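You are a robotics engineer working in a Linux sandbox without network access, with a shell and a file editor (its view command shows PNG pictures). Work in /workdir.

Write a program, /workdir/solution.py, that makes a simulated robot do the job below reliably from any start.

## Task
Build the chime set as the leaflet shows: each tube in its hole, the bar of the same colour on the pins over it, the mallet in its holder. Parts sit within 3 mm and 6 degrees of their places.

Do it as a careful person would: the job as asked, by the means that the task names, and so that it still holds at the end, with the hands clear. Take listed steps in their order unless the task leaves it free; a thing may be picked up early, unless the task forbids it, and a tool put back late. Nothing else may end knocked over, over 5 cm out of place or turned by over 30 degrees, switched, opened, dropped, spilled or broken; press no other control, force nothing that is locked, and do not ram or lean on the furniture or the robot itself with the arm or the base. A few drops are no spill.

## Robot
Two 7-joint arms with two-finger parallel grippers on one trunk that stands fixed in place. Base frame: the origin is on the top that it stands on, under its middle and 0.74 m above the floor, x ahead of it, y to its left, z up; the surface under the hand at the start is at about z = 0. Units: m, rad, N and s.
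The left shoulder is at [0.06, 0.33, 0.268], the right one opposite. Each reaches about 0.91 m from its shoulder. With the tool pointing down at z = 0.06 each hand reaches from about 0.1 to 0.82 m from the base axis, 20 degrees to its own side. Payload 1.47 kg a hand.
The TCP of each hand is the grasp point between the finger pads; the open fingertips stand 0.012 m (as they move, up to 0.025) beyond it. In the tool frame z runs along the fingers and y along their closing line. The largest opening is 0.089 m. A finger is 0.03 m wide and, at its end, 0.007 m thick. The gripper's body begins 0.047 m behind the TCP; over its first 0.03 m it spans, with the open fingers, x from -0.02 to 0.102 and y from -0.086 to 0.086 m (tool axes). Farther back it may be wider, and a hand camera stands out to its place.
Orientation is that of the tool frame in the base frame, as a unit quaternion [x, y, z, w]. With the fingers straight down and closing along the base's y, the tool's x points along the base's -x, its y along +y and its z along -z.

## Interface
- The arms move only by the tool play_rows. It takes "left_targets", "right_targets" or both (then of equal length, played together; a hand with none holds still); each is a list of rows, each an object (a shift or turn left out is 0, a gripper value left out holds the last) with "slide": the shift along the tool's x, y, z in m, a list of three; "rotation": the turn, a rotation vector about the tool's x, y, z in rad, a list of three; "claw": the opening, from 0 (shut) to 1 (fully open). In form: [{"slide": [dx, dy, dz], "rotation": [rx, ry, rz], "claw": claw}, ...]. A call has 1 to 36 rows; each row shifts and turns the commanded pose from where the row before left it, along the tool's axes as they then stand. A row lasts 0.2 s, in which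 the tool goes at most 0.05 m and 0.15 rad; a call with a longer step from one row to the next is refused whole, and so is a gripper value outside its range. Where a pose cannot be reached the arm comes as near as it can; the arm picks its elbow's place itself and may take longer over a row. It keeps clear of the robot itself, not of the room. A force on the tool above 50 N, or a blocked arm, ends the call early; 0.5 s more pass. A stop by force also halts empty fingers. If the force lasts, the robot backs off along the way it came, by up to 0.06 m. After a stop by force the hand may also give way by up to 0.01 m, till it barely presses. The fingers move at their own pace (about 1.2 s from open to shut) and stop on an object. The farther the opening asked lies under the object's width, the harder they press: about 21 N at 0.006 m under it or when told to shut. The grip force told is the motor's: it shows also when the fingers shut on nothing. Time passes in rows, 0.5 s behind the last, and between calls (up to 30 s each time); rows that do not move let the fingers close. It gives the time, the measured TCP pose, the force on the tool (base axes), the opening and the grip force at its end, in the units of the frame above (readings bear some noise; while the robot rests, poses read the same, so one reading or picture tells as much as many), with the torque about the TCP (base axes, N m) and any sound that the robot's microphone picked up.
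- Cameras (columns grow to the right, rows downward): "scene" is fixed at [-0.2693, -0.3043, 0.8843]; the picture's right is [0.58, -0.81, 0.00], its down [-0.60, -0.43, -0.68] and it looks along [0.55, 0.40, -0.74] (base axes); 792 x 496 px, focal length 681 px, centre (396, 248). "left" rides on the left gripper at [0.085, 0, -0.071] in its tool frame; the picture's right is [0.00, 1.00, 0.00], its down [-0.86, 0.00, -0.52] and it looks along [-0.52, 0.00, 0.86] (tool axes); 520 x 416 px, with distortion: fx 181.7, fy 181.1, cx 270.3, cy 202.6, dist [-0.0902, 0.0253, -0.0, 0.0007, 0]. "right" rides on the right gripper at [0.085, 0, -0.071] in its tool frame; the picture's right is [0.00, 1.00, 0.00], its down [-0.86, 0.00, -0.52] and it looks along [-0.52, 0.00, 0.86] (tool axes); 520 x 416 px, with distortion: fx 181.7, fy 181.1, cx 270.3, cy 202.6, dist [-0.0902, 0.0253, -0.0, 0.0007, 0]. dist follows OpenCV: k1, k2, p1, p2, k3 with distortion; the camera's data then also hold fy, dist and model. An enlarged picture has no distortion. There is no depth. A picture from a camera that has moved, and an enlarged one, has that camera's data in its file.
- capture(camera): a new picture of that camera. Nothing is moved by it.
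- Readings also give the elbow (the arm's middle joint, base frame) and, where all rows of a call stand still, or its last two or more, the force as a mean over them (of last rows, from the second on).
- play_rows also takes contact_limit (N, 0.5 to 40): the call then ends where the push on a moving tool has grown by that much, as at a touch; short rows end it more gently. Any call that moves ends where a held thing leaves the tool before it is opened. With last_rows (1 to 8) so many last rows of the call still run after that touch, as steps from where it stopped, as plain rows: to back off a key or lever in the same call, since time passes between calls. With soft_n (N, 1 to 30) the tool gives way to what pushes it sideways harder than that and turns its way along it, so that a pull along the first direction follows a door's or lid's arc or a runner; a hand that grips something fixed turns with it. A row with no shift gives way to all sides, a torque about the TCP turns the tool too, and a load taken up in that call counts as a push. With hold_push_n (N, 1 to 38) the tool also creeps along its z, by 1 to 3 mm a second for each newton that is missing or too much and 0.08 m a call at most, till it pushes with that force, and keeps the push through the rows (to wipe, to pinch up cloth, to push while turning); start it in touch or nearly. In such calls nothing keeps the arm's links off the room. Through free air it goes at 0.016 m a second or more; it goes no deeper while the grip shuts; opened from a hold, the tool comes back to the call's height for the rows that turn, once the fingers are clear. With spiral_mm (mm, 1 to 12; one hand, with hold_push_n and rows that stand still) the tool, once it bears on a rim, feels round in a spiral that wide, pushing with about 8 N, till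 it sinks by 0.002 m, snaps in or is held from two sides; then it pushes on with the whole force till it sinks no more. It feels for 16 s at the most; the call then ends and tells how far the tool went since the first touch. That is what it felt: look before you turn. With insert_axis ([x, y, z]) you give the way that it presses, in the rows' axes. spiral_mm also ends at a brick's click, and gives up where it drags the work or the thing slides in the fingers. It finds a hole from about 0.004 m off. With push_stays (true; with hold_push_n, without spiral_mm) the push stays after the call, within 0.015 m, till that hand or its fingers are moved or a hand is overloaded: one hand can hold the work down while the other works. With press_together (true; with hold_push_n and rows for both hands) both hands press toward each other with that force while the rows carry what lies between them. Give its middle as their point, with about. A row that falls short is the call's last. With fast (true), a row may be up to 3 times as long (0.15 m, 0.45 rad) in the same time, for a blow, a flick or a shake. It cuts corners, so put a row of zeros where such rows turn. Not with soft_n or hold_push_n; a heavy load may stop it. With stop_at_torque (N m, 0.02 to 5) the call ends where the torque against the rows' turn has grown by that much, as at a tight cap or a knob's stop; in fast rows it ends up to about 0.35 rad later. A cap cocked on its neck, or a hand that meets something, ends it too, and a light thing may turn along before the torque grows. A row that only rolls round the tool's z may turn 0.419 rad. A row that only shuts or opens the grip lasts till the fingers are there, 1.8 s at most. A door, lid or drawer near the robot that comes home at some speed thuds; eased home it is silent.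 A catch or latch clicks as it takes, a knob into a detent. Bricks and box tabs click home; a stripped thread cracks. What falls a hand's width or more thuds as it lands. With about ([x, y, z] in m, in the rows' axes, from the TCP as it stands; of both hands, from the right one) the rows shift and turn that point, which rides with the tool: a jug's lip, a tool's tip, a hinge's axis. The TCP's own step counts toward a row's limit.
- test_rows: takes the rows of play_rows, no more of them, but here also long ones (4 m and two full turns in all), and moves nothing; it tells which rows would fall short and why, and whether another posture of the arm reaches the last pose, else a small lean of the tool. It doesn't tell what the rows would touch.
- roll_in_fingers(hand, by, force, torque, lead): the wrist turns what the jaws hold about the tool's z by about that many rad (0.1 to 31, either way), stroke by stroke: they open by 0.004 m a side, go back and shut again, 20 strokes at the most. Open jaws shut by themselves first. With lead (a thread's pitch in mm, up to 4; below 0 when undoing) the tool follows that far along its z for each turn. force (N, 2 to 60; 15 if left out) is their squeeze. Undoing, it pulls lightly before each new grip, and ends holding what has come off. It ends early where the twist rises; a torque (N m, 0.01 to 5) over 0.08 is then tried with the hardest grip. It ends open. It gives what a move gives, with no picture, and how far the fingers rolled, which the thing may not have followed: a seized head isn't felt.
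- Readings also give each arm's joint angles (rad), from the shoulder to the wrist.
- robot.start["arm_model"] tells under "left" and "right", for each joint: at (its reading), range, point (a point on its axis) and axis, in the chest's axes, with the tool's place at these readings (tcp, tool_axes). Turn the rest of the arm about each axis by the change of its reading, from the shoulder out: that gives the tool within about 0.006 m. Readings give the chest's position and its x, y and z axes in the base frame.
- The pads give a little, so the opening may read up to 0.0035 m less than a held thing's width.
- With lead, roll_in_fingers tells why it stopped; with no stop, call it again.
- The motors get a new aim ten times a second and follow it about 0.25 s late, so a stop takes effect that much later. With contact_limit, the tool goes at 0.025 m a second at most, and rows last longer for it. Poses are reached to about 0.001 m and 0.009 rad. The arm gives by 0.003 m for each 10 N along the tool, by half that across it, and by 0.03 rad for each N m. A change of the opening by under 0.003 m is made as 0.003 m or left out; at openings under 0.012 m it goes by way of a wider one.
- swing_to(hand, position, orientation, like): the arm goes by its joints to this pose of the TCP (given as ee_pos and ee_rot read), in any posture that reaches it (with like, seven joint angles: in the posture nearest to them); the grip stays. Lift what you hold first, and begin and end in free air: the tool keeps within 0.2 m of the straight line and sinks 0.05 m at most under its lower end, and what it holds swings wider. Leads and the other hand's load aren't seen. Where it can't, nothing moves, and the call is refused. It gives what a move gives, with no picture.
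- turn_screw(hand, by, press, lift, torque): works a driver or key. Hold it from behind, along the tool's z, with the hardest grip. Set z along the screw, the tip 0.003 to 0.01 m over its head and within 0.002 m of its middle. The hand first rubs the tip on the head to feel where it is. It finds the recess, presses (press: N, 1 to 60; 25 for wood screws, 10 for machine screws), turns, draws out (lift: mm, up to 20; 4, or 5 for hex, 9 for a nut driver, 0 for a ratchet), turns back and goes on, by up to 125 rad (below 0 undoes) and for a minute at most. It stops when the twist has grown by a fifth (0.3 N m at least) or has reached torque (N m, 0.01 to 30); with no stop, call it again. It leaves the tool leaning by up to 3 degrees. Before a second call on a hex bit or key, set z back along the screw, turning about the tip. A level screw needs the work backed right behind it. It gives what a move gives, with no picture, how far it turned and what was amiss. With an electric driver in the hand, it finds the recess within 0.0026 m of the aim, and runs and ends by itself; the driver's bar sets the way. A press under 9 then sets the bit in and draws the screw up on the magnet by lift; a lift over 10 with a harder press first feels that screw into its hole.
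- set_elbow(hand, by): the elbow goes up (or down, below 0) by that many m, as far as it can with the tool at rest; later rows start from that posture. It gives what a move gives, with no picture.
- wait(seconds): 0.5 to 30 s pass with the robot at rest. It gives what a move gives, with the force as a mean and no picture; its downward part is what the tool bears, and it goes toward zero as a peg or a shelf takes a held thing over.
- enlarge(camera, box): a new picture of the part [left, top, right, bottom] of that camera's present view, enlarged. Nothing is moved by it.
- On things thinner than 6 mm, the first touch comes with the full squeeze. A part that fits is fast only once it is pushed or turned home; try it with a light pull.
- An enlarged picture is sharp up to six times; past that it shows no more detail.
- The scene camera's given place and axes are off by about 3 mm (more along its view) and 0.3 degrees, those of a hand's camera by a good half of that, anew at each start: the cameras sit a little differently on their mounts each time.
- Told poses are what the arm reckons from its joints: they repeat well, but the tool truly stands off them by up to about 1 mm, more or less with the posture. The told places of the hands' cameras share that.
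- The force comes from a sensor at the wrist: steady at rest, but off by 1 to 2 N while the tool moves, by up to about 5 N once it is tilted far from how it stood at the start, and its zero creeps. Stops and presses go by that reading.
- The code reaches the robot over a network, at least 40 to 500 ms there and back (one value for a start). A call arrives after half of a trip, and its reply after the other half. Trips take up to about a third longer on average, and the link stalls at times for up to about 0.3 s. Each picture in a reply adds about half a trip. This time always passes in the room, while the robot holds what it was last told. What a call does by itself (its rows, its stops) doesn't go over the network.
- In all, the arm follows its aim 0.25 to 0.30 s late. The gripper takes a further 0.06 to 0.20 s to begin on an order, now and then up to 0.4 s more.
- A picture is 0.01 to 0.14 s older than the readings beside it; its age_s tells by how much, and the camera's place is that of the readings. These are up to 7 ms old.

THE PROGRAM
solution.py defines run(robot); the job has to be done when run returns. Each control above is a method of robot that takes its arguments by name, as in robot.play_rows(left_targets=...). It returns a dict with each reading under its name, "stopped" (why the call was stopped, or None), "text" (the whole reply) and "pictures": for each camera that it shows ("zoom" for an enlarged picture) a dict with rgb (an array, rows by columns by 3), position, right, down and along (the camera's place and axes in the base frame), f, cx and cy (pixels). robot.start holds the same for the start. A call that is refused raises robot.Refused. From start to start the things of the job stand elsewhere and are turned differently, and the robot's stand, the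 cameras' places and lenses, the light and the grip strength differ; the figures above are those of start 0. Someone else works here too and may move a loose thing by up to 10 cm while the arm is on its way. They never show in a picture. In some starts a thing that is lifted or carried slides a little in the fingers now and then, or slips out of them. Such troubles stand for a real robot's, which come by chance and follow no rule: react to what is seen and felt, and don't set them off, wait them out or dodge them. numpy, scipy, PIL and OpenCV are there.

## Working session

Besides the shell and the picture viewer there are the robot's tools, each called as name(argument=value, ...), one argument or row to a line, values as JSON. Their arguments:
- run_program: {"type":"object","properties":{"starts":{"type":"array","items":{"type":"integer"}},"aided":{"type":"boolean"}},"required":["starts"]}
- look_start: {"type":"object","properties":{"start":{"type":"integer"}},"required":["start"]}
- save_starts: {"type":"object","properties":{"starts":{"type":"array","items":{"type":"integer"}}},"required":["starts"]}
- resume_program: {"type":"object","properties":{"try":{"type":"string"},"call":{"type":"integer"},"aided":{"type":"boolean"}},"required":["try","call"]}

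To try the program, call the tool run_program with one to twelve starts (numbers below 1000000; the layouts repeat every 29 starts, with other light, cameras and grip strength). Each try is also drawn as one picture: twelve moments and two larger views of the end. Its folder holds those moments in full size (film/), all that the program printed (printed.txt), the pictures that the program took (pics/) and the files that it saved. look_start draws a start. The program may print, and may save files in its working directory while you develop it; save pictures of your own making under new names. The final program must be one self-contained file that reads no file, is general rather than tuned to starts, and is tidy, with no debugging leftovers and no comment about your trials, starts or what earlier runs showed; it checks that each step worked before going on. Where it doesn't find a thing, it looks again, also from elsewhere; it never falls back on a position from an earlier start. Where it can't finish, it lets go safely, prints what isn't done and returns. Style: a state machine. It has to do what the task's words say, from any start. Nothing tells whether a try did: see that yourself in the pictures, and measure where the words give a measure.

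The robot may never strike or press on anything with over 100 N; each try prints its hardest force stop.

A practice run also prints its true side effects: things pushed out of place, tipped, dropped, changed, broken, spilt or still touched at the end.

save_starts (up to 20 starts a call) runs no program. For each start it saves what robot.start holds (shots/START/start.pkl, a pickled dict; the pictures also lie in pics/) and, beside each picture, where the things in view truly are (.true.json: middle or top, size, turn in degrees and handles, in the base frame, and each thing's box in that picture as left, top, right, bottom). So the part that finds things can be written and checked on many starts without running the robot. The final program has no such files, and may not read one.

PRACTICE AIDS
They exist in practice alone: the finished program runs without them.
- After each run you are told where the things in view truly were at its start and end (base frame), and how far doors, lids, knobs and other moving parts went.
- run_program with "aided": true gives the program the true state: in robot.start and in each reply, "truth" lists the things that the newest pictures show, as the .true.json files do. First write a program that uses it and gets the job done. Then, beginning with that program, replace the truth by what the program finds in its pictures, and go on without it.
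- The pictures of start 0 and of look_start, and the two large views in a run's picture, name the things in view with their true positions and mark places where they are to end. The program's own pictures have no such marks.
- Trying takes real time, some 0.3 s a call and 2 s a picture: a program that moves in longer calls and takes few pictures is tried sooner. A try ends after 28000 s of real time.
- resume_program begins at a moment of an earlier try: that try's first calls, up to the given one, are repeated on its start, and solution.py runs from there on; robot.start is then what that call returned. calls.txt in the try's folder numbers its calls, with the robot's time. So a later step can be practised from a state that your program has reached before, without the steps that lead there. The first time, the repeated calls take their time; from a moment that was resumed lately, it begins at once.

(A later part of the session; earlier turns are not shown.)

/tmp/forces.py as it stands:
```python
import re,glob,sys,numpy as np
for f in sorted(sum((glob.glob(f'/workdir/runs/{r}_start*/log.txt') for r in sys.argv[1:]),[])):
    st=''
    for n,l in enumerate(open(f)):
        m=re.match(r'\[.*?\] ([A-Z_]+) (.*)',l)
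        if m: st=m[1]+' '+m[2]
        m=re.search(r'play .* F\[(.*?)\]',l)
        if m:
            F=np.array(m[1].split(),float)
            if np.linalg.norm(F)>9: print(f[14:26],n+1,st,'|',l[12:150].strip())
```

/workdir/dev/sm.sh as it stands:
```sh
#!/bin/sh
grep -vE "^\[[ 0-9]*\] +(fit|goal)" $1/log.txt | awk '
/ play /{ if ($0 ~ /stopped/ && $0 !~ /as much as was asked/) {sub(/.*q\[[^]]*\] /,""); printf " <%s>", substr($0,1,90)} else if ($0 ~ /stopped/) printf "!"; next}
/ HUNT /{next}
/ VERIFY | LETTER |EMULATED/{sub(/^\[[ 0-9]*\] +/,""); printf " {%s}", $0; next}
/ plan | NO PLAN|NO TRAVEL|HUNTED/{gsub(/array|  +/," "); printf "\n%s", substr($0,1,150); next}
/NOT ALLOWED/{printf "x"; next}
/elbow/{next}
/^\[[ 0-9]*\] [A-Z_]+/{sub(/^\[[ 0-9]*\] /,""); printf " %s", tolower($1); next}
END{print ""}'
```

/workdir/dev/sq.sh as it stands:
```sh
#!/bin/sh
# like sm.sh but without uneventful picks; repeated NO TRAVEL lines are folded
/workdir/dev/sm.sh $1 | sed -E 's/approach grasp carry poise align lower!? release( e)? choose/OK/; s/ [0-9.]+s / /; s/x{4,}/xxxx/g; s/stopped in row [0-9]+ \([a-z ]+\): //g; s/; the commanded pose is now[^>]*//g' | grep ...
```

run_program(
  starts=[238,239,240,241,242,243,244,245,246,247,248,249],
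)

```text
start 238: the program ran to its end; ended at 673 s after 440 calls; force stops 0; side effects: none; picture: runs/039_start238/film.png
truly, at the start (base frame, m): resonator tube middle [0.235, -0.13, 0.05], turned -90.0 degrees; chime bar middle [0.285, 0.407, 0.025], turned -90.0 degrees; resonator tube middle [0.362, -0.071, 0.045], turned 73.0 degrees; chime bar middle [0.285, 0.319, 0.025], turned -90.0 degrees; resonator tube middle [0.219, -0.241, 0.041], turned -125.0 degrees; chime bar middle [0.285, 0.495, 0.025], turned -90.0 degrees; resonator tube middle [0.372, -0.125, 0.036], turned 174.0 degrees; chime bar middle [0.285, 0.363, 0.025], turned -90.0 degrees; resonator tube middle [0.421, -0.203, 0.014], turned 113.0 degrees; chime bar middle [0.285, 0.451, 0.025], turned -90.0 degrees; chime mallet middle [0.34, -0.22, 0.101], turned -90.0 degrees; sliding door middle [0.54, 0.119, 0.301], slid to 0.97 (shut 0.0, open 0.97); chime set leaflet middle [0.458, 0.137, 0.149], turned -90.0 degrees; chime frame middle [0.285, 0.127, 0.064], turned -90.0 degrees; chime work board middle [0.285, 0.13, 0.026], turned -90.0 degrees
truly, at the end (base frame, m): resonator tube middle [0.285, 0.227, 0.061], turned -151.0 degrees; chime bar middle [0.285, 0.228, 0.107], turned -90.0 degrees; resonator tube middle [0.285, 0.182, 0.065], turned 14.0 degrees; chime bar middle [0.285, 0.182, 0.107], turned -90.0 degrees; resonator tube middle [0.285, 0.138, 0.069], turned -108.0 degrees; chime bar middle [0.285, 0.138, 0.107], turned -90.0 degrees; resonator tube middle [0.285, 0.094, 0.074], turned 158.0 degrees; chime bar middle [0.286, 0.093, 0.107], turned -90.0 degrees; resonator tube middle [0.286, 0.048, 0.077], turned 52.0 degrees; chime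 bar middle [0.286, 0.048, 0.107], turned -90.0 degrees; chime mallet middle [0.337, -0.01, 0.146], turned 91.0 degrees; chime frame middle [0.285, 0.127, 0.064], turned -90.0 degrees; chime set leaflet middle [0.458, 0.137, 0.149], turned -90.0 degrees; sliding door middle [0.54, 0.119, 0.301], slid to 0.97 (shut 0.0, open 0.97)
truly, parts that move: sliding door slides from 0 (shut) to 970 (open) mm: 970 at the start, 970 to 970 on the way, 970 at the end
The chime set is built.

start 239: the program ran to its end; ended at 517 s after 405 calls; force stops 0; side effects: none; picture: runs/039_start239/film.png
truly, at the start (base frame, m): resonator tube middle [0.154, -0.117, 0.038], turned -14.0 degrees; chime bar middle [0.285, 0.407, 0.025], turned -90.0 degrees; resonator tube middle [0.357, -0.056, 0.045], turned 175.0 degrees; chime bar middle [0.285, 0.319, 0.025], turned -90.0 degrees; resonator tube middle [0.2, -0.244, 0.041], turned -16.0 degrees; chime bar middle [0.285, 0.495, 0.025], turned -90.0 degrees; resonator tube middle [0.148, 0.063, 0.014], turned -90.0 degrees; chime bar middle [0.285, 0.363, 0.025], turned -90.0 degrees; resonator tube middle [0.148, 0.106, 0.014], turned 92.0 degrees; chime bar middle [0.285, 0.451, 0.025], turned -90.0 degrees; chime mallet middle [0.34, -0.22, 0.101], turned -90.0 degrees; sliding door middle [0.54, 0.119, 0.301], slid to 0.97 (shut 0.0, open 0.97); chime set leaflet middle [0.456, 0.13, 0.149], turned -90.0 degrees; chime frame middle [0.285, 0.127, 0.064], turned -90.0 degrees; chime work board middle [0.285, 0.13, 0.026], turned -90.0 degrees
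truly, at the end (base frame, m): resonator tube middle [0.285, 0.228, 0.061], turned -73.0 degrees; chime bar middle [0.286, 0.228, 0.107], turned -90.0 degrees; resonator tube middle [0.285, 0.183, 0.065], turned -140.0 degrees; chime bar middle [0.284, 0.183, 0.107], turned -90.0 degrees; resonator tube middle [0.286, 0.139, 0.069], turned -57.0 degrees; chime bar middle [0.286, 0.138, 0.107], turned -90.0 degrees; resonator tube middle [0.285, 0.092, 0.074], turned 52.0 degrees; chime bar middle [0.284, 0.093, 0.107], turned -90.0 degrees; resonator tube middle [0.285, 0.048, 0.077], turned -159.0 degrees; chime bar middle [0.285, 0.048, 0.107], turned -90.0 degrees; chime mallet middle [0.336, -0.01, 0.146], turned 175.0 degrees; chime frame middle [0.285, 0.127, 0.064], turned -90.0 degrees; sliding door middle [0.54, 0.119, 0.301], slid to 0.97 (shut 0.0, open 0.97); chime set leaflet middle [0.456, 0.13, 0.149], turned -90.0 degrees
truly, parts that move: sliding door slides from 0 (shut) to 970 (open) mm: 970 at the start, 970 to 970 on the way, 970 at the end
The chime set is built.

start 240: the program ran to its end; ended at 498 s after 289 calls; force stops 0; side effects: none; picture: runs/039_start240/film.png
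truly, at the start (base frame, m): resonator tube middle [0.167, -0.065, 0.038], turned -15.0 degrees; chime bar middle [0.285, 0.457, 0.025], turned -90.0 degrees; resonator tube middle [0.356, -0.042, 0.045], turned 61.0 degrees; chime bar middle [0.285, 0.369, 0.025], turned -90.0 degrees; resonator tube middle [0.266, -0.238, 0.029], turned -17.0 degrees; chime bar middle [0.285, 0.545, 0.025], turned -90.0 degrees; resonator tube middle [0.401, -0.121, 0.024], turned -43.0 degrees; chime bar middle [0.285, 0.413, 0.025], turned -90.0 degrees; resonator tube middle [0.256, -0.03, 0.033], turned 18.0 degrees; chime bar middle [0.285, 0.501, 0.025], turned -90.0 degrees; chime mallet middle [0.34, -0.17, 0.101], turned -90.0 degrees; sliding door middle [0.54, 0.169, 0.301], slid to 0.97 (shut 0.0, open 0.97); chime set leaflet middle [0.456, 0.18, 0.149], turned -90.0 degrees; chime frame middle [0.285, 0.177, 0.064], turned -90.0 degrees; chime work board middle [0.285, 0.18, 0.026], turned -90.0 degrees
truly, at the end (base frame, m): resonator tube middle [0.285, 0.277, 0.061], turned -72.0 degrees; chime bar middle [0.285, 0.278, 0.107], turned -90.0 degrees; resonator tube middle [0.285, 0.232, 0.065], turned -1.0 degrees; chime bar middle [0.285, 0.232, 0.107], turned -90.0 degrees; resonator tube middle [0.286, 0.188, 0.069], turned 7.0 degrees; chime bar middle [0.285, 0.188, 0.107], turned -90.0 degrees; resonator tube middle [0.285, 0.143, 0.074], turned -55.0 degrees; chime bar middle [0.285, 0.143, 0.107], turned -90.0 degrees; resonator tube middle [0.285, 0.098, 0.077], turned -38.0 degrees; chime bar middle [0.285, 0.098, 0.107], turned -90.0 degrees; chime mallet middle [0.335, 0.039, 0.146], turned -120.0 degrees; chime frame middle [0.285, 0.177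, 0.064], turned -90.0 degrees; sliding door middle [0.54, 0.169, 0.301], slid to 0.97 (shut 0.0, open 0.97); chime set leaflet middle [0.456, 0.18, 0.149], turned -90.0 degrees; chime work board middle [0.285, 0.18, 0.026], turned -90.0 degrees
truly, parts that move: sliding door slides from 0 (shut) to 970 (open) mm: 970 at the start, 970 to 970 on the way, 970 at the end
The chime set is built.

start 241: the program ran to its end; ended at 624 s after 479 calls; force stops 0; side effects: none; picture: runs/039_start241/film.png
truly, at the start (base frame, m): resonator tube middle [0.201, -0.105, 0.05], turned 57.0 degrees; chime bar middle [0.285, 0.407, 0.025], turned -90.0 degrees; resonator tube middle [0.305, -0.057, 0.045], turned 18.0 degrees; chime bar middle [0.285, 0.319, 0.025], turned -90.0 degrees; resonator tube middle [0.261, -0.285, 0.029], turned 135.0 degrees; chime bar middle [0.285, 0.495, 0.025], turned -90.0 degrees; resonator tube middle [0.139, 0.163, 0.014], turned 67.0 degrees; chime bar middle [0.285, 0.363, 0.025], turned -90.0 degrees; resonator tube middle [0.271, -0.114, 0.033], turned 28.0 degrees; chime bar middle [0.285, 0.451, 0.025], turned -90.0 degrees; chime mallet middle [0.34, -0.22, 0.101], turned -90.0 degrees; sliding door middle [0.54, 0.119, 0.301], slid to 0.97 (shut 0.0, open 0.97); chime set leaflet middle [0.456, 0.13, 0.149], turned -90.0 degrees; chime frame middle [0.285, 0.127, 0.064], turned -90.0 degrees; chime work board middle [0.285, 0.13, 0.026], turned -90.0 degrees
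truly, at the end (base frame, m): resonator tube middle [0.285, 0.228, 0.061], turned 15.0 degrees; chime bar middle [0.285, 0.227, 0.107], turned -90.0 degrees; resonator tube middle [0.285, 0.183, 0.065], turned -29.0 degrees; chime bar middle [0.285, 0.182, 0.107], turned -90.0 degrees; resonator tube middle [0.286, 0.138, 0.069], turned 133.0 degrees; chime bar middle [0.285, 0.137, 0.107], turned -90.0 degrees; resonator tube middle [0.286, 0.094, 0.074], turned 139.0 degrees; chime bar middle [0.285, 0.092, 0.107], turned -90.0 degrees; resonator tube middle [0.286, 0.048, 0.077], turned -15.0 degrees; chime bar middle [0.285, 0.047, 0.107], turned -90.0 degrees; chime mallet middle [0.335, -0.011, 0.146], turned -175.0 degrees; chime frame middle [0.285, 0.127, 0.064], turned -90.0 degrees; sliding door middle [0.54, 0.119, 0.301], slid to 0.97 (shut 0.0, open 0.97); chime set leaflet middle [0.456, 0.13, 0.149], turned -90.0 degrees
truly, parts that move: sliding door slides from 0 (shut) to 970 (open) mm: 970 at the start, 970 to 970 on the way, 970 at the end
The chime set is built.

start 242: the program ran to its end; ended at 496 s after 323 calls; force stops 0; side effects: none; picture: runs/039_start242/film.png
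truly, at the start (base frame, m): resonator tube middle [0.206, -0.106, 0.05], turned 80.0 degrees; chime bar middle [0.285, 0.407, 0.025], turned -90.0 degrees; resonator tube middle [0.331, -0.083, 0.045], turned -14.0 degrees; chime bar middle [0.285, 0.319, 0.025], turned -90.0 degrees; resonator tube middle [0.163, -0.165, 0.029], turned 20.0 degrees; chime bar middle [0.285, 0.495, 0.025], turned -90.0 degrees; resonator tube middle [0.402, -0.211, 0.024], turned -168.0 degrees; chime bar middle [0.285, 0.363, 0.025], turned -90.0 degrees; resonator tube middle [0.318, -0.179, 0.033], turned -84.0 degrees; chime bar middle [0.285, 0.451, 0.025], turned -90.0 degrees; chime mallet middle [0.34, -0.22, 0.101], turned -90.0 degrees; sliding door middle [0.54, 0.119, 0.301], slid to 0.97 (shut 0.0, open 0.97); chime set leaflet middle [0.456, 0.13, 0.149], turned -90.0 degrees; chime frame middle [0.285, 0.127, 0.064], turned -90.0 degrees; chime work board middle [0.285, 0.13, 0.026], turned -90.0 degrees
truly, at the end (base frame, m): resonator tube middle [0.286, 0.228, 0.061], turned 22.0 degrees; chime bar middle [0.285, 0.228, 0.107], turned -90.0 degrees; resonator tube middle [0.285, 0.182, 0.065], turned -59.0 degrees; chime bar middle [0.285, 0.183, 0.107], turned -90.0 degrees; resonator tube middle [0.285, 0.138, 0.069], turned 10.0 degrees; chime bar middle [0.285, 0.138, 0.107], turned -90.0 degrees; resonator tube middle [0.284, 0.094, 0.074], turned -45.0 degrees; chime bar middle [0.286, 0.093, 0.107], turned -90.0 degrees; resonator tube middle [0.285, 0.048, 0.077], turned 0.0 degrees; chime bar middle [0.285, 0.048, 0.107], turned -90.0 degrees; chime mallet middle [0.335, -0.01, 0.146], turned -105.0 degrees; chime frame middle [0.285, 0.127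, 0.064], turned -90.0 degrees; sliding door middle [0.54, 0.119, 0.301], slid to 0.97 (shut 0.0, open 0.97); chime set leaflet middle [0.456, 0.13, 0.149], turned -90.0 degrees
truly, parts that move: sliding door slides from 0 (shut) to 970 (open) mm: 970 at the start, 970 to 970 on the way, 970 at the end
The chime set is built.

start 243: the program ran to its end; ended at 512 s after 359 calls; force stops 0; side effects: none; picture: runs/039_start243/film.png
truly, at the start (base frame, m): resonator tube middle [0.186, -0.212, 0.05], turned 110.0 degrees; chime bar middle [0.285, 0.307, 0.025], turned -90.0 degrees; resonator tube middle [0.335, -0.17, 0.045], turned -90.0 degrees; chime bar middle [0.285, 0.219, 0.025], turned -90.0 degrees; resonator tube middle [0.167, -0.289, 0.029], turned 40.0 degrees; chime bar middle [0.285, 0.395, 0.025], turned -90.0 degrees; resonator tube middle [0.438, -0.333, 0.014], turned 68.0 degrees; chime bar middle [0.285, 0.263, 0.025], turned -90.0 degrees; resonator tube middle [0.302, -0.219, 0.033], turned -95.0 degrees; chime bar middle [0.285, 0.351, 0.025], turned -90.0 degrees; chime mallet middle [0.34, -0.32, 0.101], turned -90.0 degrees; sliding door middle [0.54, 0.019, 0.301], slid to 0.97 (shut 0.0, open 0.97); chime set leaflet middle [0.456, 0.03, 0.149], turned -90.0 degrees; chime frame middle [0.285, 0.027, 0.064], turned -90.0 degrees; chime work board middle [0.285, 0.03, 0.026], turned -90.0 degrees
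truly, at the end (base frame, m): resonator tube middle [0.285, 0.129, 0.061], turned 84.0 degrees; chime bar middle [0.284, 0.128, 0.107], turned -90.0 degrees; resonator tube middle [0.286, 0.084, 0.065], turned -136.0 degrees; chime bar middle [0.285, 0.083, 0.107], turned -90.0 degrees; resonator tube middle [0.285, 0.038, 0.069], turned 44.0 degrees; chime bar middle [0.285, 0.037, 0.107], turned -90.0 degrees; resonator tube middle [0.285, -0.007, 0.074], turned -41.0 degrees; chime bar middle [0.285, -0.007, 0.107], turned -90.0 degrees; resonator tube middle [0.286, -0.052, 0.077], turned -124.0 degrees; chime bar middle [0.285, -0.052, 0.107], turned -90.0 degrees; chime mallet middle [0.335, -0.109, 0.146], turned -148.0 degrees; iron middle [0.38, 0.84, 0.156], turned -90.0 degrees
truly, parts that move: sliding door slides from 0 (shut) to 970 (open) mm: 970 at the start, 970 to 970 on the way, 970 at the end
The chime set is built.

start 244: the program ran to its end; ended at 422 s after 324 calls; force stops 0; side effects: none; picture: runs/039_start244/film.png
truly, at the start (base frame, m): resonator tube middle [0.154, -0.129, 0.038], turned 116.0 degrees; chime bar middle [0.285, 0.407, 0.025], turned -90.0 degrees; resonator tube middle [0.335, -0.07, 0.045], turned -90.0 degrees; chime bar middle [0.285, 0.319, 0.025], turned -90.0 degrees; resonator tube middle [0.187, -0.282, 0.029], turned 34.0 degrees; chime bar middle [0.285, 0.495, 0.025], turned -90.0 degrees; resonator tube middle [0.403, -0.223, 0.024], turned -70.0 degrees; chime bar middle [0.285, 0.363, 0.025], turned -90.0 degrees; resonator tube middle [0.35, -0.162, 0.033], turned 89.0 degrees; chime bar middle [0.285, 0.451, 0.025], turned -90.0 degrees; chime mallet middle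 [0.34, -0.22, 0.101], turned -90.0 degrees; sliding door middle [0.54, 0.119, 0.301], slid to 0.97 (shut 0.0, open 0.97); chime set leaflet middle [0.456, 0.13, 0.149], turned -90.0 degrees; chime frame middle [0.285, 0.127, 0.064], turned -90.0 degrees; chime work board middle [0.285, 0.13, 0.026], turned -90.0 degrees
truly, at the end (base frame, m): resonator tube middle [0.285, 0.228, 0.061], turned 41.0 degrees; chime bar middle [0.285, 0.228, 0.107], turned -90.0 degrees; resonator tube middle [0.285, 0.183, 0.065], turned -136.0 degrees; chime bar middle [0.285, 0.183, 0.107], turned -90.0 degrees; resonator tube middle [0.284, 0.138, 0.069], turned 35.0 degrees; chime bar middle [0.285, 0.137, 0.107], turned -90.0 degrees; resonator tube middle [0.285, 0.093, 0.074], turned -104.0 degrees; chime bar middle [0.285, 0.093, 0.107], turned -90.0 degrees; resonator tube middle [0.286, 0.047, 0.077], turned 62.0 degrees; chime bar middle [0.286, 0.048, 0.107], turned -90.0 degrees; chime mallet middle [0.333, -0.009, 0.146], turned -105.0 degrees; cd case middle [0.332, 0.824, 0.513], turned -90.0 degrees; cd case middle [0.327, 0.836, 0.513], turned -90.0 degrees; chime frame middle [0.285, 0.127, 0.064], turned -90.0 degrees; sliding door middle [0.54, 0.119, 0.301], slid to 0.97 (shut 0.0, open 0.97); chime set leaflet middle [0.456, 0.13, 0.149], turned -90.0 degrees
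truly, parts that move: sliding door slides from 0 (shut) to 970 (open) mm: 970 at the start, 970 to 970 on the way, 970 at the end
The chime set is built.

start 245: the program ran to its end; ended at 668 s after 380 calls; force stops 0; side effects: none; picture: runs/039_start245/film.png
truly, at the start (base frame, m): resonator tube middle [0.146, -0.149, 0.014], turned 94.0 degrees; chime bar middle [0.285, 0.407, 0.025], turned -90.0 degrees; resonator tube middle [0.309, -0.09, 0.045], turned -155.0 degrees; chime bar middle [0.285, 0.319, 0.025], turned -90.0 degrees; resonator tube middle [0.281, -0.205, 0.041], turned -156.0 degrees; chime bar middle [0.285, 0.495, 0.025], turned -90.0 degrees; resonator tube middle [0.25, -0.065, 0.036], turned -90.0 degrees; chime bar middle [0.285, 0.363, 0.025], turned -90.0 degrees; resonator tube middle [0.168, -0.017, 0.021], turned -159.0 degrees; chime bar middle [0.285, 0.451, 0.025], turned -90.0 degrees; chime mallet middle [0.34, -0.22, 0.101], turned -90.0 degrees; sliding door middle [0.54, 0.119, 0.301], slid to 0.97 (shut 0.0, open 0.97); chime set leaflet middle [0.456, 0.13, 0.149], turned -90.0 degrees; chime frame middle [0.285, 0.127, 0.064], turned -90.0 degrees; chime work board middle [0.285, 0.13, 0.026], turned -90.0 degrees
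truly, at the end (base frame, m): resonator tube middle [0.285, 0.228, 0.061], turned 21.0 degrees; chime bar middle [0.285, 0.227, 0.107], turned -90.0 degrees; resonator tube middle [0.286, 0.183, 0.065], turned 160.0 degrees; chime bar middle [0.286, 0.182, 0.107], turned -90.0 degrees; resonator tube middle [0.285, 0.138, 0.069], turned -92.0 degrees; chime bar middle [0.285, 0.137, 0.107], turned -90.0 degrees; resonator tube middle [0.286, 0.093, 0.074], turned -149.0 degrees; chime bar middle [0.286, 0.093, 0.107], turned -90.0 degrees; resonator tube middle [0.286, 0.047, 0.077], turned 127.0 degrees; chime bar middle [0.286, 0.048, 0.107], turned -90.0 degrees; chime mallet middle [0.335, -0.011, 0.146], turned -105.0 degrees; chime frame middle [0.285, 0.127, 0.064], turned -90.0 degrees; sliding door middle [0.54, 0.119, 0.301], slid to 0.97 (shut 0.0, open 0.97); chime set leaflet middle [0.456, 0.13, 0.149], turned -90.0 degrees
truly, parts that move: sliding door slides from 0 (shut) to 970 (open) mm: 970 at the start, 970 to 970 on the way, 970 at the end
The chime set is built.

start 246: the program ran to its end; ended at 460 s after 295 calls; force stops 0; side effects: none; picture: runs/039_start246/film.png
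truly, at the start (base frame, m): resonator tube middle [0.235, -0.13, 0.05], turned -90.0 degrees; chime bar middle [0.285, 0.407, 0.025], turned -90.0 degrees; resonator tube middle [0.349, -0.085, 0.045], turned 10.0 degrees; chime bar middle [0.285, 0.319, 0.025], turned -90.0 degrees; resonator tube middle [0.263, -0.235, 0.041], turned 37.0 degrees; chime bar middle [0.285, 0.495, 0.025], turned -90.0 degrees; resonator tube middle [0.286, -0.057, 0.036], turned 144.0 degrees; chime bar middle [0.285, 0.363, 0.025], turned -90.0 degrees; resonator tube middle [0.401, -0.144, 0.021], turned -144.0 degrees; chime bar middle [0.285, 0.451, 0.025], turned -90.0 degrees; chime mallet middle [0.34, -0.22, 0.101], turned -90.0 degrees; sliding door middle [0.54, 0.119, 0.301], slid to 0.97 (shut 0.0, open 0.97); chime set leaflet middle [0.456, 0.13, 0.149], turned -90.0 degrees; chime frame middle [0.285, 0.127, 0.064], turned -90.0 degrees; chime work board middle [0.285, 0.13, 0.026], turned -90.0 degrees
truly, at the end (base frame, m): resonator tube middle [0.285, 0.227, 0.061], turned -138.0 degrees; chime bar middle [0.285, 0.227, 0.107], turned -90.0 degrees; resonator tube middle [0.286, 0.183, 0.065], turned -49.0 degrees; chime bar middle [0.284, 0.183, 0.107], turned -90.0 degrees; resonator tube middle [0.286, 0.138, 0.069], turned 11.0 degrees; chime bar middle [0.285, 0.138, 0.107], turned -90.0 degrees; resonator tube middle [0.285, 0.094, 0.074], turned 102.0 degrees; chime bar middle [0.285, 0.092, 0.107], turned -90.0 degrees; resonator tube middle [0.286, 0.047, 0.077], turned -101.0 degrees; chime bar middle [0.285, 0.048, 0.107], turned -90.0 degrees; chime mallet middle [0.334, -0.011, 0.146], turned -105.0 degrees; chime frame middle [0.285,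 0.127, 0.064], turned -90.0 degrees; sliding door middle [0.54, 0.119, 0.301], slid to 0.97 (shut 0.0, open 0.97); chime set leaflet middle [0.456, 0.13, 0.149], turned -90.0 degrees
truly, parts that move: sliding door slides from 0 (shut) to 970 (open) mm: 970 at the start, 970 to 970 on the way, 970 at the end
The chime set is built.

start 247: the program ran to its end; ended at 427 s after 319 calls; force stops 0; side effects: none; picture: runs/039_start247/film.png
truly, at the start (base frame, m): resonator tube middle [0.169, -0.108, 0.038], turned 57.0 degrees; chime bar middle [0.285, 0.407, 0.025], turned -90.0 degrees; resonator tube middle [0.338, -0.058, 0.045], turned -23.0 degrees; chime bar middle [0.285, 0.319, 0.025], turned -90.0 degrees; resonator tube middle [0.262, -0.279, 0.029], turned -34.0 degrees; chime bar middle [0.285, 0.495, 0.025], turned -90.0 degrees; resonator tube middle [0.144, -0.043, 0.014], turned -86.0 degrees; chime bar middle [0.285, 0.363, 0.025], turned -90.0 degrees; resonator tube middle [0.317, -0.171, 0.033], turned -175.0 degrees; chime bar middle [0.285, 0.451, 0.025], turned -90.0 degrees; chime mallet middle [0.34, -0.22, 0.101], turned -90.0 degrees; sliding door middle [0.54, 0.119, 0.301], slid to 0.97 (shut 0.0, open 0.97); chime set leaflet middle [0.456, 0.13, 0.149], turned -90.0 degrees; chime frame middle [0.285, 0.127, 0.064], turned -90.0 degrees; chime work board middle [0.285, 0.13, 0.026], turned -90.0 degrees
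truly, at the end (base frame, m): resonator tube middle [0.285, 0.228, 0.061], turned -13.0 degrees; chime bar middle [0.285, 0.228, 0.107], turned -90.0 degrees; resonator tube middle [0.284, 0.183, 0.065], turned -102.0 degrees; chime bar middle [0.285, 0.182, 0.107], turned -90.0 degrees; resonator tube middle [0.285, 0.138, 0.069], turned -15.0 degrees; chime bar middle [0.285, 0.138, 0.107], turned -90.0 degrees; resonator tube middle [0.285, 0.092, 0.074], turned 87.0 degrees; chime bar middle [0.286, 0.093, 0.107], turned -90.0 degrees; resonator tube middle [0.286, 0.048, 0.077], turned 147.0 degrees; chime bar middle [0.285, 0.048, 0.107], turned -90.0 degrees; chime mallet middle [0.335, -0.01, 0.146], turned -105.0 degrees; chime frame middle [0.285, 0.127, 0.064], turned -90.0 degrees; sliding door middle [0.54, 0.119, 0.301], slid to 0.97 (shut 0.0, open 0.97); chime set leaflet middle [0.456, 0.13, 0.149], turned -90.0 degrees
truly, parts that move: sliding door slides from 0 (shut) to 970 (open) mm: 970 at the start, 970 to 970 on the way, 970 at the end
The chime set is built.

start 248: the program ran to its end; ended at 535 s after 399 calls; force stops 0; side effects: none; picture: runs/039_start248/film.png
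truly, at the start (base frame, m): resonator tube middle [0.139, -0.152, 0.014], turned 86.0 degrees; chime bar middle [0.285, 0.357, 0.025], turned -90.0 degrees; resonator tube middle [0.372, -0.129, 0.045], turned -177.0 degrees; chime bar middle [0.285, 0.269, 0.025], turned -90.0 degrees; resonator tube middle [0.286, -0.328, 0.029], turned 40.0 degrees; chime bar middle [0.285, 0.445, 0.025], turned -90.0 degrees; resonator tube middle [0.168, -0.117, 0.024], turned 159.0 degrees; chime bar middle [0.285, 0.313, 0.025], turned -90.0 degrees; resonator tube middle [0.33, -0.195, 0.033], turned -90.0 degrees; chime bar middle [0.285, 0.401, 0.025], turned -90.0 degrees; chime mallet middle [0.34, -0.27, 0.101], turned -90.0 degrees; sliding door middle [0.54, 0.069, 0.301], slid to 0.97 (shut 0.0, open 0.97); chime set leaflet middle [0.457, 0.114, 0.149], turned -90.0 degrees; chime frame middle [0.285, 0.077, 0.064], turned -90.0 degrees; chime work board middle [0.285, 0.08, 0.026], turned -90.0 degrees
truly, at the end (base frame, m): resonator tube middle [0.285, 0.178, 0.061], turned -73.0 degrees; chime bar middle [0.285, 0.177, 0.107], turned -90.0 degrees; resonator tube middle [0.286, 0.133, 0.065], turned 180.0 degrees; chime bar middle [0.286, 0.133, 0.107], turned -90.0 degrees; resonator tube middle [0.284, 0.088, 0.069], turned 50.0 degrees; chime bar middle [0.285, 0.088, 0.107], turned -90.0 degrees; resonator tube middle [0.286, 0.044, 0.074], turned 100.0 degrees; chime bar middle [0.286, 0.044, 0.107], turned -90.0 degrees; resonator tube middle [0.285, -0.002, 0.077], turned -118.0 degrees; chime bar middle [0.285, -0.002, 0.107], turned -90.0 degrees; chime mallet middle [0.336, -0.06, 0.146], turned 137.0 degrees
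truly, parts that move: sliding door slides from 0 (shut) to 970 (open) mm: 970 at the start, 970 to 970 on the way, 970 at the end
The chime set is built.

start 249: the program ran to its end; ended at 509 s after 391 calls; force stops 0; side effects: none; picture: runs/039_start249/film.png
truly, at the start (base frame, m): resonator tube middle [0.165, -0.095, 0.038], turned 5.0 degrees; chime bar middle [0.285, 0.407, 0.025], turned -90.0 degrees; resonator tube middle [0.308, -0.055, 0.045], turned -45.0 degrees; chime bar middle [0.285, 0.319, 0.025], turned -90.0 degrees; resonator tube middle [0.264, -0.239, 0.041], turned 144.0 degrees; chime bar middle [0.285, 0.495, 0.025], turned -90.0 degrees; resonator tube middle [0.382, -0.135, 0.036], turned -24.0 degrees; chime bar middle [0.285, 0.363, 0.025], turned -90.0 degrees; resonator tube middle [0.301, -0.134, 0.033], turned -54.0 degrees; chime bar middle [0.285, 0.451, 0.025], turned -90.0 degrees; chime mallet middle [0.34, -0.22, 0.101], turned -90.0 degrees; sliding door middle [0.54, 0.119, 0.301], slid to 0.97 (shut 0.0, open 0.97); chime set leaflet middle [0.456, 0.13, 0.149], turned -90.0 degrees; chime frame middle [0.285, 0.127, 0.064], turned -90.0 degrees; chime work board middle [0.285, 0.13, 0.026], turned -90.0 degrees
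truly, at the end (base frame, m): resonator tube middle [0.285, 0.228, 0.061], turned -13.0 degrees; chime bar middle [0.285, 0.228, 0.107], turned -90.0 degrees; resonator tube middle [0.285, 0.183, 0.065], turned -90.0 degrees; chime bar middle [0.285, 0.183, 0.107], turned -90.0 degrees; resonator tube middle [0.286, 0.138, 0.069], turned 117.0 degrees; chime bar middle [0.285, 0.138, 0.107], turned -90.0 degrees; resonator tube middle [0.285, 0.092, 0.074], turned -35.0 degrees; chime bar middle [0.285, 0.092, 0.107], turned -90.0 degrees; resonator tube middle [0.286, 0.047, 0.077], turned -102.0 degrees; chime bar middle [0.285, 0.048, 0.107], turned -91.0 degrees; chime mallet middle [0.334, -0.011, 0.146], turned -105.0 degrees; chime frame middle [0.285, 0.127, 0.064], turned -90.0 degrees; sliding door middle [0.54, 0.119, 0.301], slid to 0.97 (shut 0.0, open 0.97); chime set leaflet middle [0.456, 0.13, 0.149], turned -90.0 degrees
truly, parts that move: sliding door slides from 0 (shut) to 970 (open) mm: 970 at the start, 970 to 970 on the way, 970 at the end
The chime set is built.
```

```bash
cd /workdir && for r in runs/039_*; do echo "== $r"; dev/sq.sh $r | grep -v "no easy plan" | grep -v "find_frame survey" | cut -c1-230; done; python3 /tmp/forces.py 039; cat /tmp/m.py
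```

```text
== runs/039_start238
[ 371 202] plan blue tube right lay down at[ 409.7 -208.8 32.1] [-160 5 -8] w25/37 c3.1 m12 OKxxxx
[ 448 251] plan blue tube left stand up at[ 211.7 -144.5 44.5] [ 90 -26 0] w30/42 c0.9 m12 OK
[ 842 515] plan mallet right seat at[ 339.3 -219.2 186.2] [-165 0 0] w24/36 c0.0 m12 approach grasp carry poise align lower nestle release choose
[ 901 551] plan mallet right seat at[341.2 -9.6 230.8] [-135 0 0] w24/36 c0.0 m12 approach grasp carry poise align carry poise align lower nestle release choose
[ 969 592] plan mallet right seat at[338.6 -7.9 230.8] [-120 -1 0] w24/36 c0.0 m12 approach grasp carry poise align lower nestle release choose
[1026 627] plan mallet right seat at[339.1 -9. 230.8] [-120 0 0] w24/36 c0.0 m12 approach grasp carry poise align lower nestle release choose check finish
== runs/039_start239
[ 263 148] plan blue tube left lay down at[160.2 107. 32.6] [16 -3 0] w25/37 c1.5 m12 OK
[ 314 181] plan green tube left stand up at[127.6 67.1 32.2] [ -6 -26 -8] w30/42 c1.7 m12 OK
[ 421 252] plan blue tube left stand up at[ 216.2 -148.1 44.4] [ 90 -26 0] w30/42 c0.9 m12 OK
[ 710 447] plan mallet right seat at[ 340.6 -221.8 186.2] [-165 0 0] w24/36 c0.0 m12 approach grasp carry poise align lower nestle release choose
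[ 760 478] plan mallet right seat at[340.9 -9. 230.8] [-105 1 0] w24/36 c0.0 m12 approach grasp carry poise align carry poise align lower nestle release choose check finish
== runs/039_start240
[ 664 446] plan mallet right seat at[ 340.4 -170. 186.2] [-150 0 0] w24/36 c0.0 m12 approach grasp carry poise align lower nestle release choose check finish
== runs/039_start241
[ 359 172] plan green tube left stand up at[115.5 167.1 35.2] [-31 -25 17] w30/42 c3.6 m12 approach grasp carry put_aside carry set_down! recover {VERIFY v38 n4 green tube q0.92 1}
[ 490 249] HUNTED green tube [-181.5 33.1 15.9] z[-52.9 21.6 4.3] yaw60.3 [] [] choosexxxx
[ 573 260] plan green tube left stand up at[103. 161.6 36.7] [142 30 -26] w30/42 c4.9 m12 approach grasp carry <the held thing left the tool> recover {VERIFY v47 n4 green tube q0.89 0}
[ 662 330] HUNTED green tube [-230.5 -30.9 16.2] z[-55.6 13.4 4.1] yaw61.6 [] [] choose
[ 675 330] plan green tube left stand up at[ 55.4 108.7 32.2] [172 33 9] w30/42 c1.9 m12 OK
[1000 556] plan mallet right seat at[ 339.8 -220.3 186.2] [-165 0 0] w24/36 c0.0 m12 approach grasp carry poise align lower nestle release choose
[1047 587] plan mallet right seat at[339.4 -7.7 231.1] [-105 -1 0] w24/36 c0.1 m12 approach grasp carry poise align lower nestle release choose check finish
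== runs/039_start242
[ 287 173] plan green tube right seat at[ 401.5 -212.1 59. ] [-135 0 0] w30/42 c0.0 m12 approach grasp recover {VERIFY v38 n4 green tube q0.93 1}
[ 403 241] HUNTED green tube [ 130.2 -404.8 48.2] z[ 0. -0.2 57.3] yaw-0.1 [] [] choose
[ 693 450] plan mallet right seat at[ 339.1 -220.9 186.2] [-165 0 0] w24/36 c0.0 m12 approach grasp carry poise align lower nestle release choose check finish
== runs/039_start243
[ 309 170] plan green tube right lay down at[ 435.1 -334.9 30.5] [-107 23 4] w48/60 c2.1 m12 OK
[ 363 207] plan green tube right stand up at[ 216. -246.7 44.2] [ 85 -25 8] w30/42 c1.4 m12 approach grasp carry poise align carry poise align lower release choose
[ 691 435] plan mallet right seat at[ 338.6 -319.6 186.2] [-180 0 0] w24/36 c0.0 m12 approach grasp carry poise align lower nestle release choose
[ 745 470] plan mallet right seat at[ 337.1 -106.8 231.4] [-120 -1 0] w24/36 c0.1 m12 approach grasp carry poise align lower nestle release choose check finish
== runs/039_start244
[ 210 101] plan blue tube right seat at[ 352.8 -160.3 64.9] [-165 -15 0] w30/42 c0.5 m12 approach grasp recover {VERIFY v32 n4 blue tube q0.93 8}
[ 302 149] HUNTED blue tube [ 30. -234.4 54.8] z[ 0.2 -0.1 57.3] yaw0.0 [] [] choose
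[ 677 382] plan mallet right seat at[ 340.2 -218.8 186.2] [-165 0 0] w24/36 c0.0 m12 approach grasp carry poise align lower nestle release choose check finish
== runs/039_start245
[ 189 99] plan green tube right seat at[250.6 -66.2 71. ] [-120 0 0] w30/42 c0.0 m12 approach grasp carry poise align lower release recover {VERIFY v31 n4 green tube q0.92 7}
[ 356 188] HUNTED green tube [ 0.8 -44.3 97.9] z[ 0. 2.3 57.3] yaw-103.0 [] [] choose
[ 485 263] plan red tube right stand up at[ 108.7 -153.6 31.5] [ 5 -43 0] w30/42 c1.5 m12 OK
[ 772 449] plan red bar left seat at[285.4 406.4 44.7] [-180 0 0] w26/38 c1.6 m12 approach grasp <the held thing left the tool> recover {VERIFY v60 n4 red bar q0.90 158}
[ 843 500] HUNTED red bar [ -1. 266.8 27.5] z[ 0. -0.1 57.3] yaw-4.3 [] [] choose
[1021 618] plan mallet right seat at[ 340.7 -221.5 186.2] [-165 0 0] w24/36 c0.0 m12 approach grasp carry poise align lower nestle release choose check finish
== runs/039_start246
[ 610 403] plan mallet right seat at[ 339. -222.5 186.2] [-165 0 0] w24/36 c0.0 m12 approach grasp carry poise align lower! poise align lower nestle release choose check finish
== runs/039_start247
[ 290 168] plan green tube right stand up at[127. -54.8 38.1] [ 7 -25 17] w30/37 c4.9 m12 OK
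[ 609 388] plan mallet right seat at[ 339.2 -222.7 186.2] [-165 0 0] w24/36 c0.0 m12 approach grasp carry poise align lower nestle release choose check finish
== runs/039_start248
[ 283 154] plan red tube right stand up at[ 103.8 -151.5 32.1] [ -3 -28 0] w30/42 c1.0 m12 OK
[ 333 186] plan red tube right seat at[ 250. -178.3 97.9] [-135 0 0] w30/42 c0.0 m12 approach grasp <the held thing left the tool> recover {VERIFY v41 n4 red tube q0.89 3}
[ 421 233] HUNTED red tube [ -35. -263.8 87. ] z[-0.3 -0.1 57.3] yaw0.2 [] [] choose
[ 695 426] plan mallet right seat at[ 339.6 -271.7 186.2] [-165 0 0] w24/36 c0.0 m12 approach grasp carry poise align lower nestle release choose
[ 745 457] plan mallet right seat at[339.4 -63.1 230.9] [-135 0 0] w24/36 c0.0 m12 approach grasp carry poise align lower nestle release choose
[ 793 487] plan mallet right seat at[334.5 -58.3 230.5] [-105 -1 1] w24/36 c0.2 m12 approach grasp carry poise align lower! poise align lower nestle release choose check finish
== runs/039_start249
[ 415 217] plan orange bar left seat at[284.5 324. 42.5] [-180 0 14] w26/38 c4.2 m12 approach grasp carry <the held thing left the tool> recover {VERIFY v45 n4 orange bar q0.93 1}
[ 498 263] HUNTED orange bar [ -4.6 208.8 27.2] z[ 0.1 -0. 57.3] yaw167.8 [] [] choose
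[ 591 323] plan blue bar left seat at[284. 451.6 44.7] [-180 0 0] w26/38 c1.6 m12 approach grasp carry <the held thing left the tool> recover {VERIFY v62 n4 blue bar q0.97 1}
[ 663 367] HUNTED blue bar [ 1.9 336.7 30.1] z[ 0.6 -14. 55.6] yaw-178.3 [] ['yellow bar'] {VERIFY v70 n4 yellow bar q0.91 141}
[ 708 402] HUNTED yellow bar [ 0.6 358.3 27.1] z[ 0. 0.1 57.3] yaw1.9 [] [] choose
[ 817 472] plan mallet right seat at[ 338.7 -220.1 186.2] [-165 0 0] w24/36 c0.0 m12 approach grasp carry poise align lower nestle release choose check finish
import glob,re,numpy as np
num=lambda s:np.array([float(x) for x in re.findall(r'-?\d+\.?\d*',s)])
for d in sorted(glob.glob('runs/0[23]*_start1[0-9][0-9]')):
    L=open(d+'/log.txt').read().split('\n')
    fr=num(re.search(r'frame (\[.*?\])',[l for l in L if ' bias ' in l][-1]).group(1))
    out=[]; st=''
    for l in L:
        m=re.match(r'\[[ \d]*\] ([A-Z_]+) ',l)
        if m: st=m.group(1)
        m=re.search(r'fit v\d+ mallet q(\S+) n\d+ (\[.*?\]) z(\[.*?\])',l)
        if m and st in('RELEASE','CHECK','APPROACH'):
            p=num(m.group(2)); z=num(m.group(3))/57.3
            if p[2]>200:
                o=p[:2]-fr[:2]-(50,-149); c=o-z[:2]*76.6
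                out.append(f'{st[0]}:{np.hypot(*o):.1f}({c[0]:.1f},{c[1]:.1f})')
    print(d[5:],' '.join(out))
```

```bash
cd /workdir && sed -i "s#runs/0\[23\]\*_start1\[0-9\]\[0-9\]#runs/03[2469]_start2*#" /tmp/m.py && python3 /tmp/m.py; grep -n "HOLDER" src/*.py | head; sed -n '/^class Mallet/,/^def /p' src/b_things.py
```

```text
032_start203 R:2.8(-2.6,0.6) C:2.3(-1.3,0.2)
032_start204 R:1.5(0.7,-0.5) C:1.8(0.5,-0.4)
032_start205 R:4.5(-2.5,3.7) R:4.5(0.0,1.9) A:4.4(-1.2,2.0) R:3.7(3.2,1.1) C:3.6(2.0,1.0)
032_start206 R:5.2(-3.9,1.9) A:4.2(-1.8,1.4) R:3.9(3.1,1.1) A:3.6(1.7,0.9) R:1.1(-0.5,0.7) C:0.2(-0.2,0.2)
032_start207 R:4.0(3.7,0.7) C:4.0(1.9,1.1)
032_start208 R:5.1(4.7,1.0) A:4.8(2.7,1.7) R:5.9(4.4,1.8) A:5.5(2.3,1.8) R:1.7(1.5,0.6) C:1.9(1.2,0.3)
032_start209 R:7.1(-6.7,-0.5) A:7.0(-5.4,-1.4) R:3.1(-3.0,-0.1) C:3.0(-2.9,0.0)
032_start210 R:3.8(3.8,0.4) C:4.3(2.4,0.4) A:4.2(2.2,0.3) R:2.1(0.4,-1.0) C:2.8(0.5,-1.4)
032_start211 R:0.8(-0.7,-0.3) C:1.3(-0.8,-0.9)
032_start212 R:6.5(5.9,1.3) A:6.8(3.7,1.2) R:1.9(-1.6,0.2) C:1.3(-0.5,-0.5)
032_start213 R:4.1(4.0,-0.2) A:4.3(2.6,0.3) R:1.6(-1.4,0.0) C:1.4(-0.6,-0.4)
032_start214 
034_start214 R:5.5(-2.4,5.4) R:5.6(-3.8,5.7) A:5.2(-0.7,3.2) R:0.8(-0.7,0.1) C:0.7(-0.0,-0.1)
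034_start215 R:4.2(-3.7,0.7) A:3.9(-2.6,-0.2) R:0.8(-0.2,0.4) C:0.4(0.2,0.3)
034_start216 R:1.3(0.9,0.9) C:1.2(1.0,0.5)
034_start217 R:1.9(-1.1,-1.0) C:2.6(-1.6,-1.5)
034_start218 R:4.5(-0.9,3.9) R:4.4(1.0,2.3) A:4.1(0.2,2.0) R:1.3(1.2,0.8) C:1.6(0.7,0.3)
034_start219 R:4.3(-2.5,2.0) A:3.7(-1.4,0.9) R:6.0(5.3,1.3) A:6.1(3.9,2.1) R:5.0(0.6,5.4) R:5.1(12.8,5.1) A:4.2(1.8,3.4) R:1.1(1.1,0.1) C:1.7(1.0,-0.5)
034_start220 R:4.5(3.3,1.9) A:4.1(1.9,1.8) R:2.3(-0.3,1.4) C:1.9(-0.5,1.1)
034_start221 R:5.4(-2.1,5.1) R:5.5(-0.8,2.5) A:4.2(-0.7,1.4) R:1.5(0.9,0.8) C:1.3(0.4,0.6)
034_start222 R:1.6(-0.4,0.9) C:1.1(0.0,0.6)
034_start223 R:4.2(4.1,0.0) A:4.3(3.0,0.9) R:1.0(1.0,-0.1) C:1.4(0.2,-0.4)
034_start224 R:5.9(4.3,4.8) R:5.9(2.7,2.1) A:5.1(2.0,1.6) R:1.2(-0.8,0.8) C:1.2(-1.2,0.4)
034_start225 R:1.7(1.0,-0.6) C:2.4(0.8,-1.1)
036_start226 R:4.9(-2.9,2.3) A:4.3(-1.5,1.6) R:5.5(-2.5,6.0) R:5.5(-0.5,6.0) A:4.8(-0.7,4.6) R:2.5(-1.8,1.0) C:1.8(-0.9,0.5)
036_start227 R:1.7(-1.1,0.9) C:1.1(-0.9,-0.3)
036_start228 R:3.0(2.1,1.3) C:2.8(1.3,1.0)
036_start229 R:1.5(0.3,-0.7) C:2.4(-0.0,-1.2)
036_start230 R:4.4(3.7,-1.2) A:5.3(2.0,-1.2) R:4.5(2.9,1.6) A:4.5(1.8,1.1) R:3.5(3.1,0.7) A:3.6(1.8,0.9) R:1.4(-0.9,-0.3) C:2.4(-0.7,-1.4)
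036_start231 R:1.8(0.3,-1.1) C:2.2(0.5,-1.2)
036_start232 R:2.0(-1.1,1.1) C:1.5(-0.5,0.7)
036_start233 R:0.8(-0.6,0.3) C:0.3(0.0,-0.2)
036_start234 R:1.3(-0.8,0.5) C:0.6(-0.0,0.2)
036_start235 R:2.0(-0.2,1.5) C:1.7(-0.1,1.4)
036_start236 R:7.4(4.8,5.9) R:7.7(8.8,5.6) A:7.1(4.8,5.4) R:6.2(4.8,1.9) A:6.6(3.5,2.0) R:6.7(-6.1,1.8) A:6.1(-3.1,0.0) R:4.1(-0.5,2.2) A:3.7(0.2,2.1) R:6.4(5.8,1.6) A:6.4(3.6,1.6) R:0.7(-0.6,-0.1) C:0.4(0.5,0.1)
036_start237 R:0.6(0.7,0.1) C:0.8(0.9,0.1)
039_start238 R:6.3(6.2,0.2) A:6.5(4.6,1.4) R:4.1(3.6,0.9) A:4.3(2.3,1.7) R:4.3(4.2,0.4) A:4.4(2.7,0.7) R:4.1(3.6,0.9) C:4.0(2.0,0.6)
039_start239 R:6.6(5.2,5.3) A:7.3(4.6,5.3) R:1.7(1.7,0.4) C:2.2(1.4,0.3)
039_start240 R:0.9(0.1,0.6) C:0.7(0.3,0.4)
039_start241 R:5.2(3.4,1.7) A:5.0(1.9,2.0) R:1.1(-0.8,0.0) C:0.9(-0.5,-0.4)
039_start242 R:1.0(-0.3,0.8) C:0.4(0.1,0.4)
039_start243 R:4.6(2.9,4.9) R:4.8(2.4,1.8) A:4.7(2.1,2.0) R:3.3(-0.6,1.5) C:3.0(-0.4,1.4)
039_start244 R:4.0(-2.5,1.7) C:3.4(-1.3,1.1)
039_start245 R:1.3(1.1,-0.3) C:1.9(1.0,-0.6)
039_start246 R:1.7(-0.9,1.2) C:1.1(-0.2,0.7)
039_start247 R:1.4(0.4,0.7) C:0.6(0.1,0.1)
039_start248 R:3.9(3.9,0.0) A:4.3(3.5,0.9) R:4.2(-0.5,4.1) R:4.3(0.5,2.1) A:4.1(0.5,2.4) R:1.5(1.0,0.8) C:1.3(0.8,0.2)
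039_start249 R:1.1(-0.7,0.4) C:0.9(-0.6,0.0)
src/a_geometry.py:30:HOLDER, HOLDER_RADIUS, HOLDER_DEPTH = np.array([50.0, -149, 4]), 4.7, 34
src/b_things.py:85:                     box((36, 64), (-161, -137), (-36, HOLDER[2]))]
src/b_things.py:93:        return edges + [circle(HOLDER, HOLDER_RADIUS, 20, DARK)]
src/b_things.py:216:    seat = pose(HOLDER + Z * (length - HOLDER_DEPTH))
src/b_things.py:217:    foot, mark, travel = -length * Z, -length / 2 * Z, HOLDER_DEPTH
src/e_planner.py:265:        rim = DECK_TOP + (PIN_TOP if isinstance(part, Bar) else HOLDER[2])
class Mallet(Part):
    """Origin: the middle of the ball; z points from the shaft's foot to the ball."""
    name = "mallet"
    length, play = SHAFT_LENGTH, 4
    body = [cylinder(0, 0, SHAFT_RADIUS, (-length, 0)),
            *[cylinder(0, 0, np.sqrt(BALL_RADIUS ** 2 - z ** 2), (-z, z)) for z in (2, 7, 11)]]
    seat = pose(HOLDER + Z * (length - HOLDER_DEPTH))
    foot, mark, travel = -length * Z, -length / 2 * Z, HOLDER_DEPTH

    def rests(self):
        lying = turn_between(Z, unit(np.array([self.length, 0, BALL_RADIUS - SHAFT_RADIUS])))
        turns = [turn(angle * Z) for angle in np.radians(np.arange(0, 360, 4))]
        return [(pose(BALL_RADIUS * Z, spin @ lying), grid(2.5, 80, 5) @ spin.T) for spin in turns]

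    def tumbles(self, pitch, yaw, slack):
        shifts = grid(1, slack / 3, 2, 3) * (3, 2, 2) @ turned("yz", pitch, yaw).T
        return [(turned("yz", pitch + nod + sense, yaw + shake), shifts)
                for nod, shake, sense in itertools.product((-3, 0, 3), (-2, 0, 2), (90, -90))]

    def outline(self, eye):
        side, other, _, foot = cylinder_outline(0, 0, SHAFT_RADIUS, -self.length, -BALL_RADIUS, eye, 16, ANY)
        return [ball_outline(np.zeros(3), BALL_RADIUS, eye, 32, DARK), side, other, foot]


def fingertip(gap):
```

```bash
cd /workdir && for r in 029_start100 030_start112 031_start137 032_start203 034_start215; do grep -h "length, play" runs/$r/solution.py; done; grep -n "SHAFT_RADIUS" src/a_geometry.py; grep -n "play" src/b_things.py; cat shots/0/*true.json 2>/dev/null | head -c 600; ls shots/0 shots/0/pics 2>/dev/null | head -20
```

```text
    length, play = SHAFT_LENGTH, 5.2
    length, play = SHAFT_LENGTH, 5.2
    length, play = SHAFT_LENGTH, 5.2
    length, play = SHAFT_LENGTH, 4
    length, play = SHAFT_LENGTH, 4
33:BALL_RADIUS, SHAFT_RADIUS, SHAFT_LENGTH = 11.75, 3.95, 165
140:    play = 4.5  # seen this near to its seat, at the seat's height, it can only be in it
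213:    length, play = SHAFT_LENGTH, 4
shots/0:
pics
start.pkl

shots/0/pics:
000_left.json
000_left.png
000_left.true.json
000_right.json
000_right.png
000_right.true.json
000_scene.json
000_scene.png
000_scene.true.json
```

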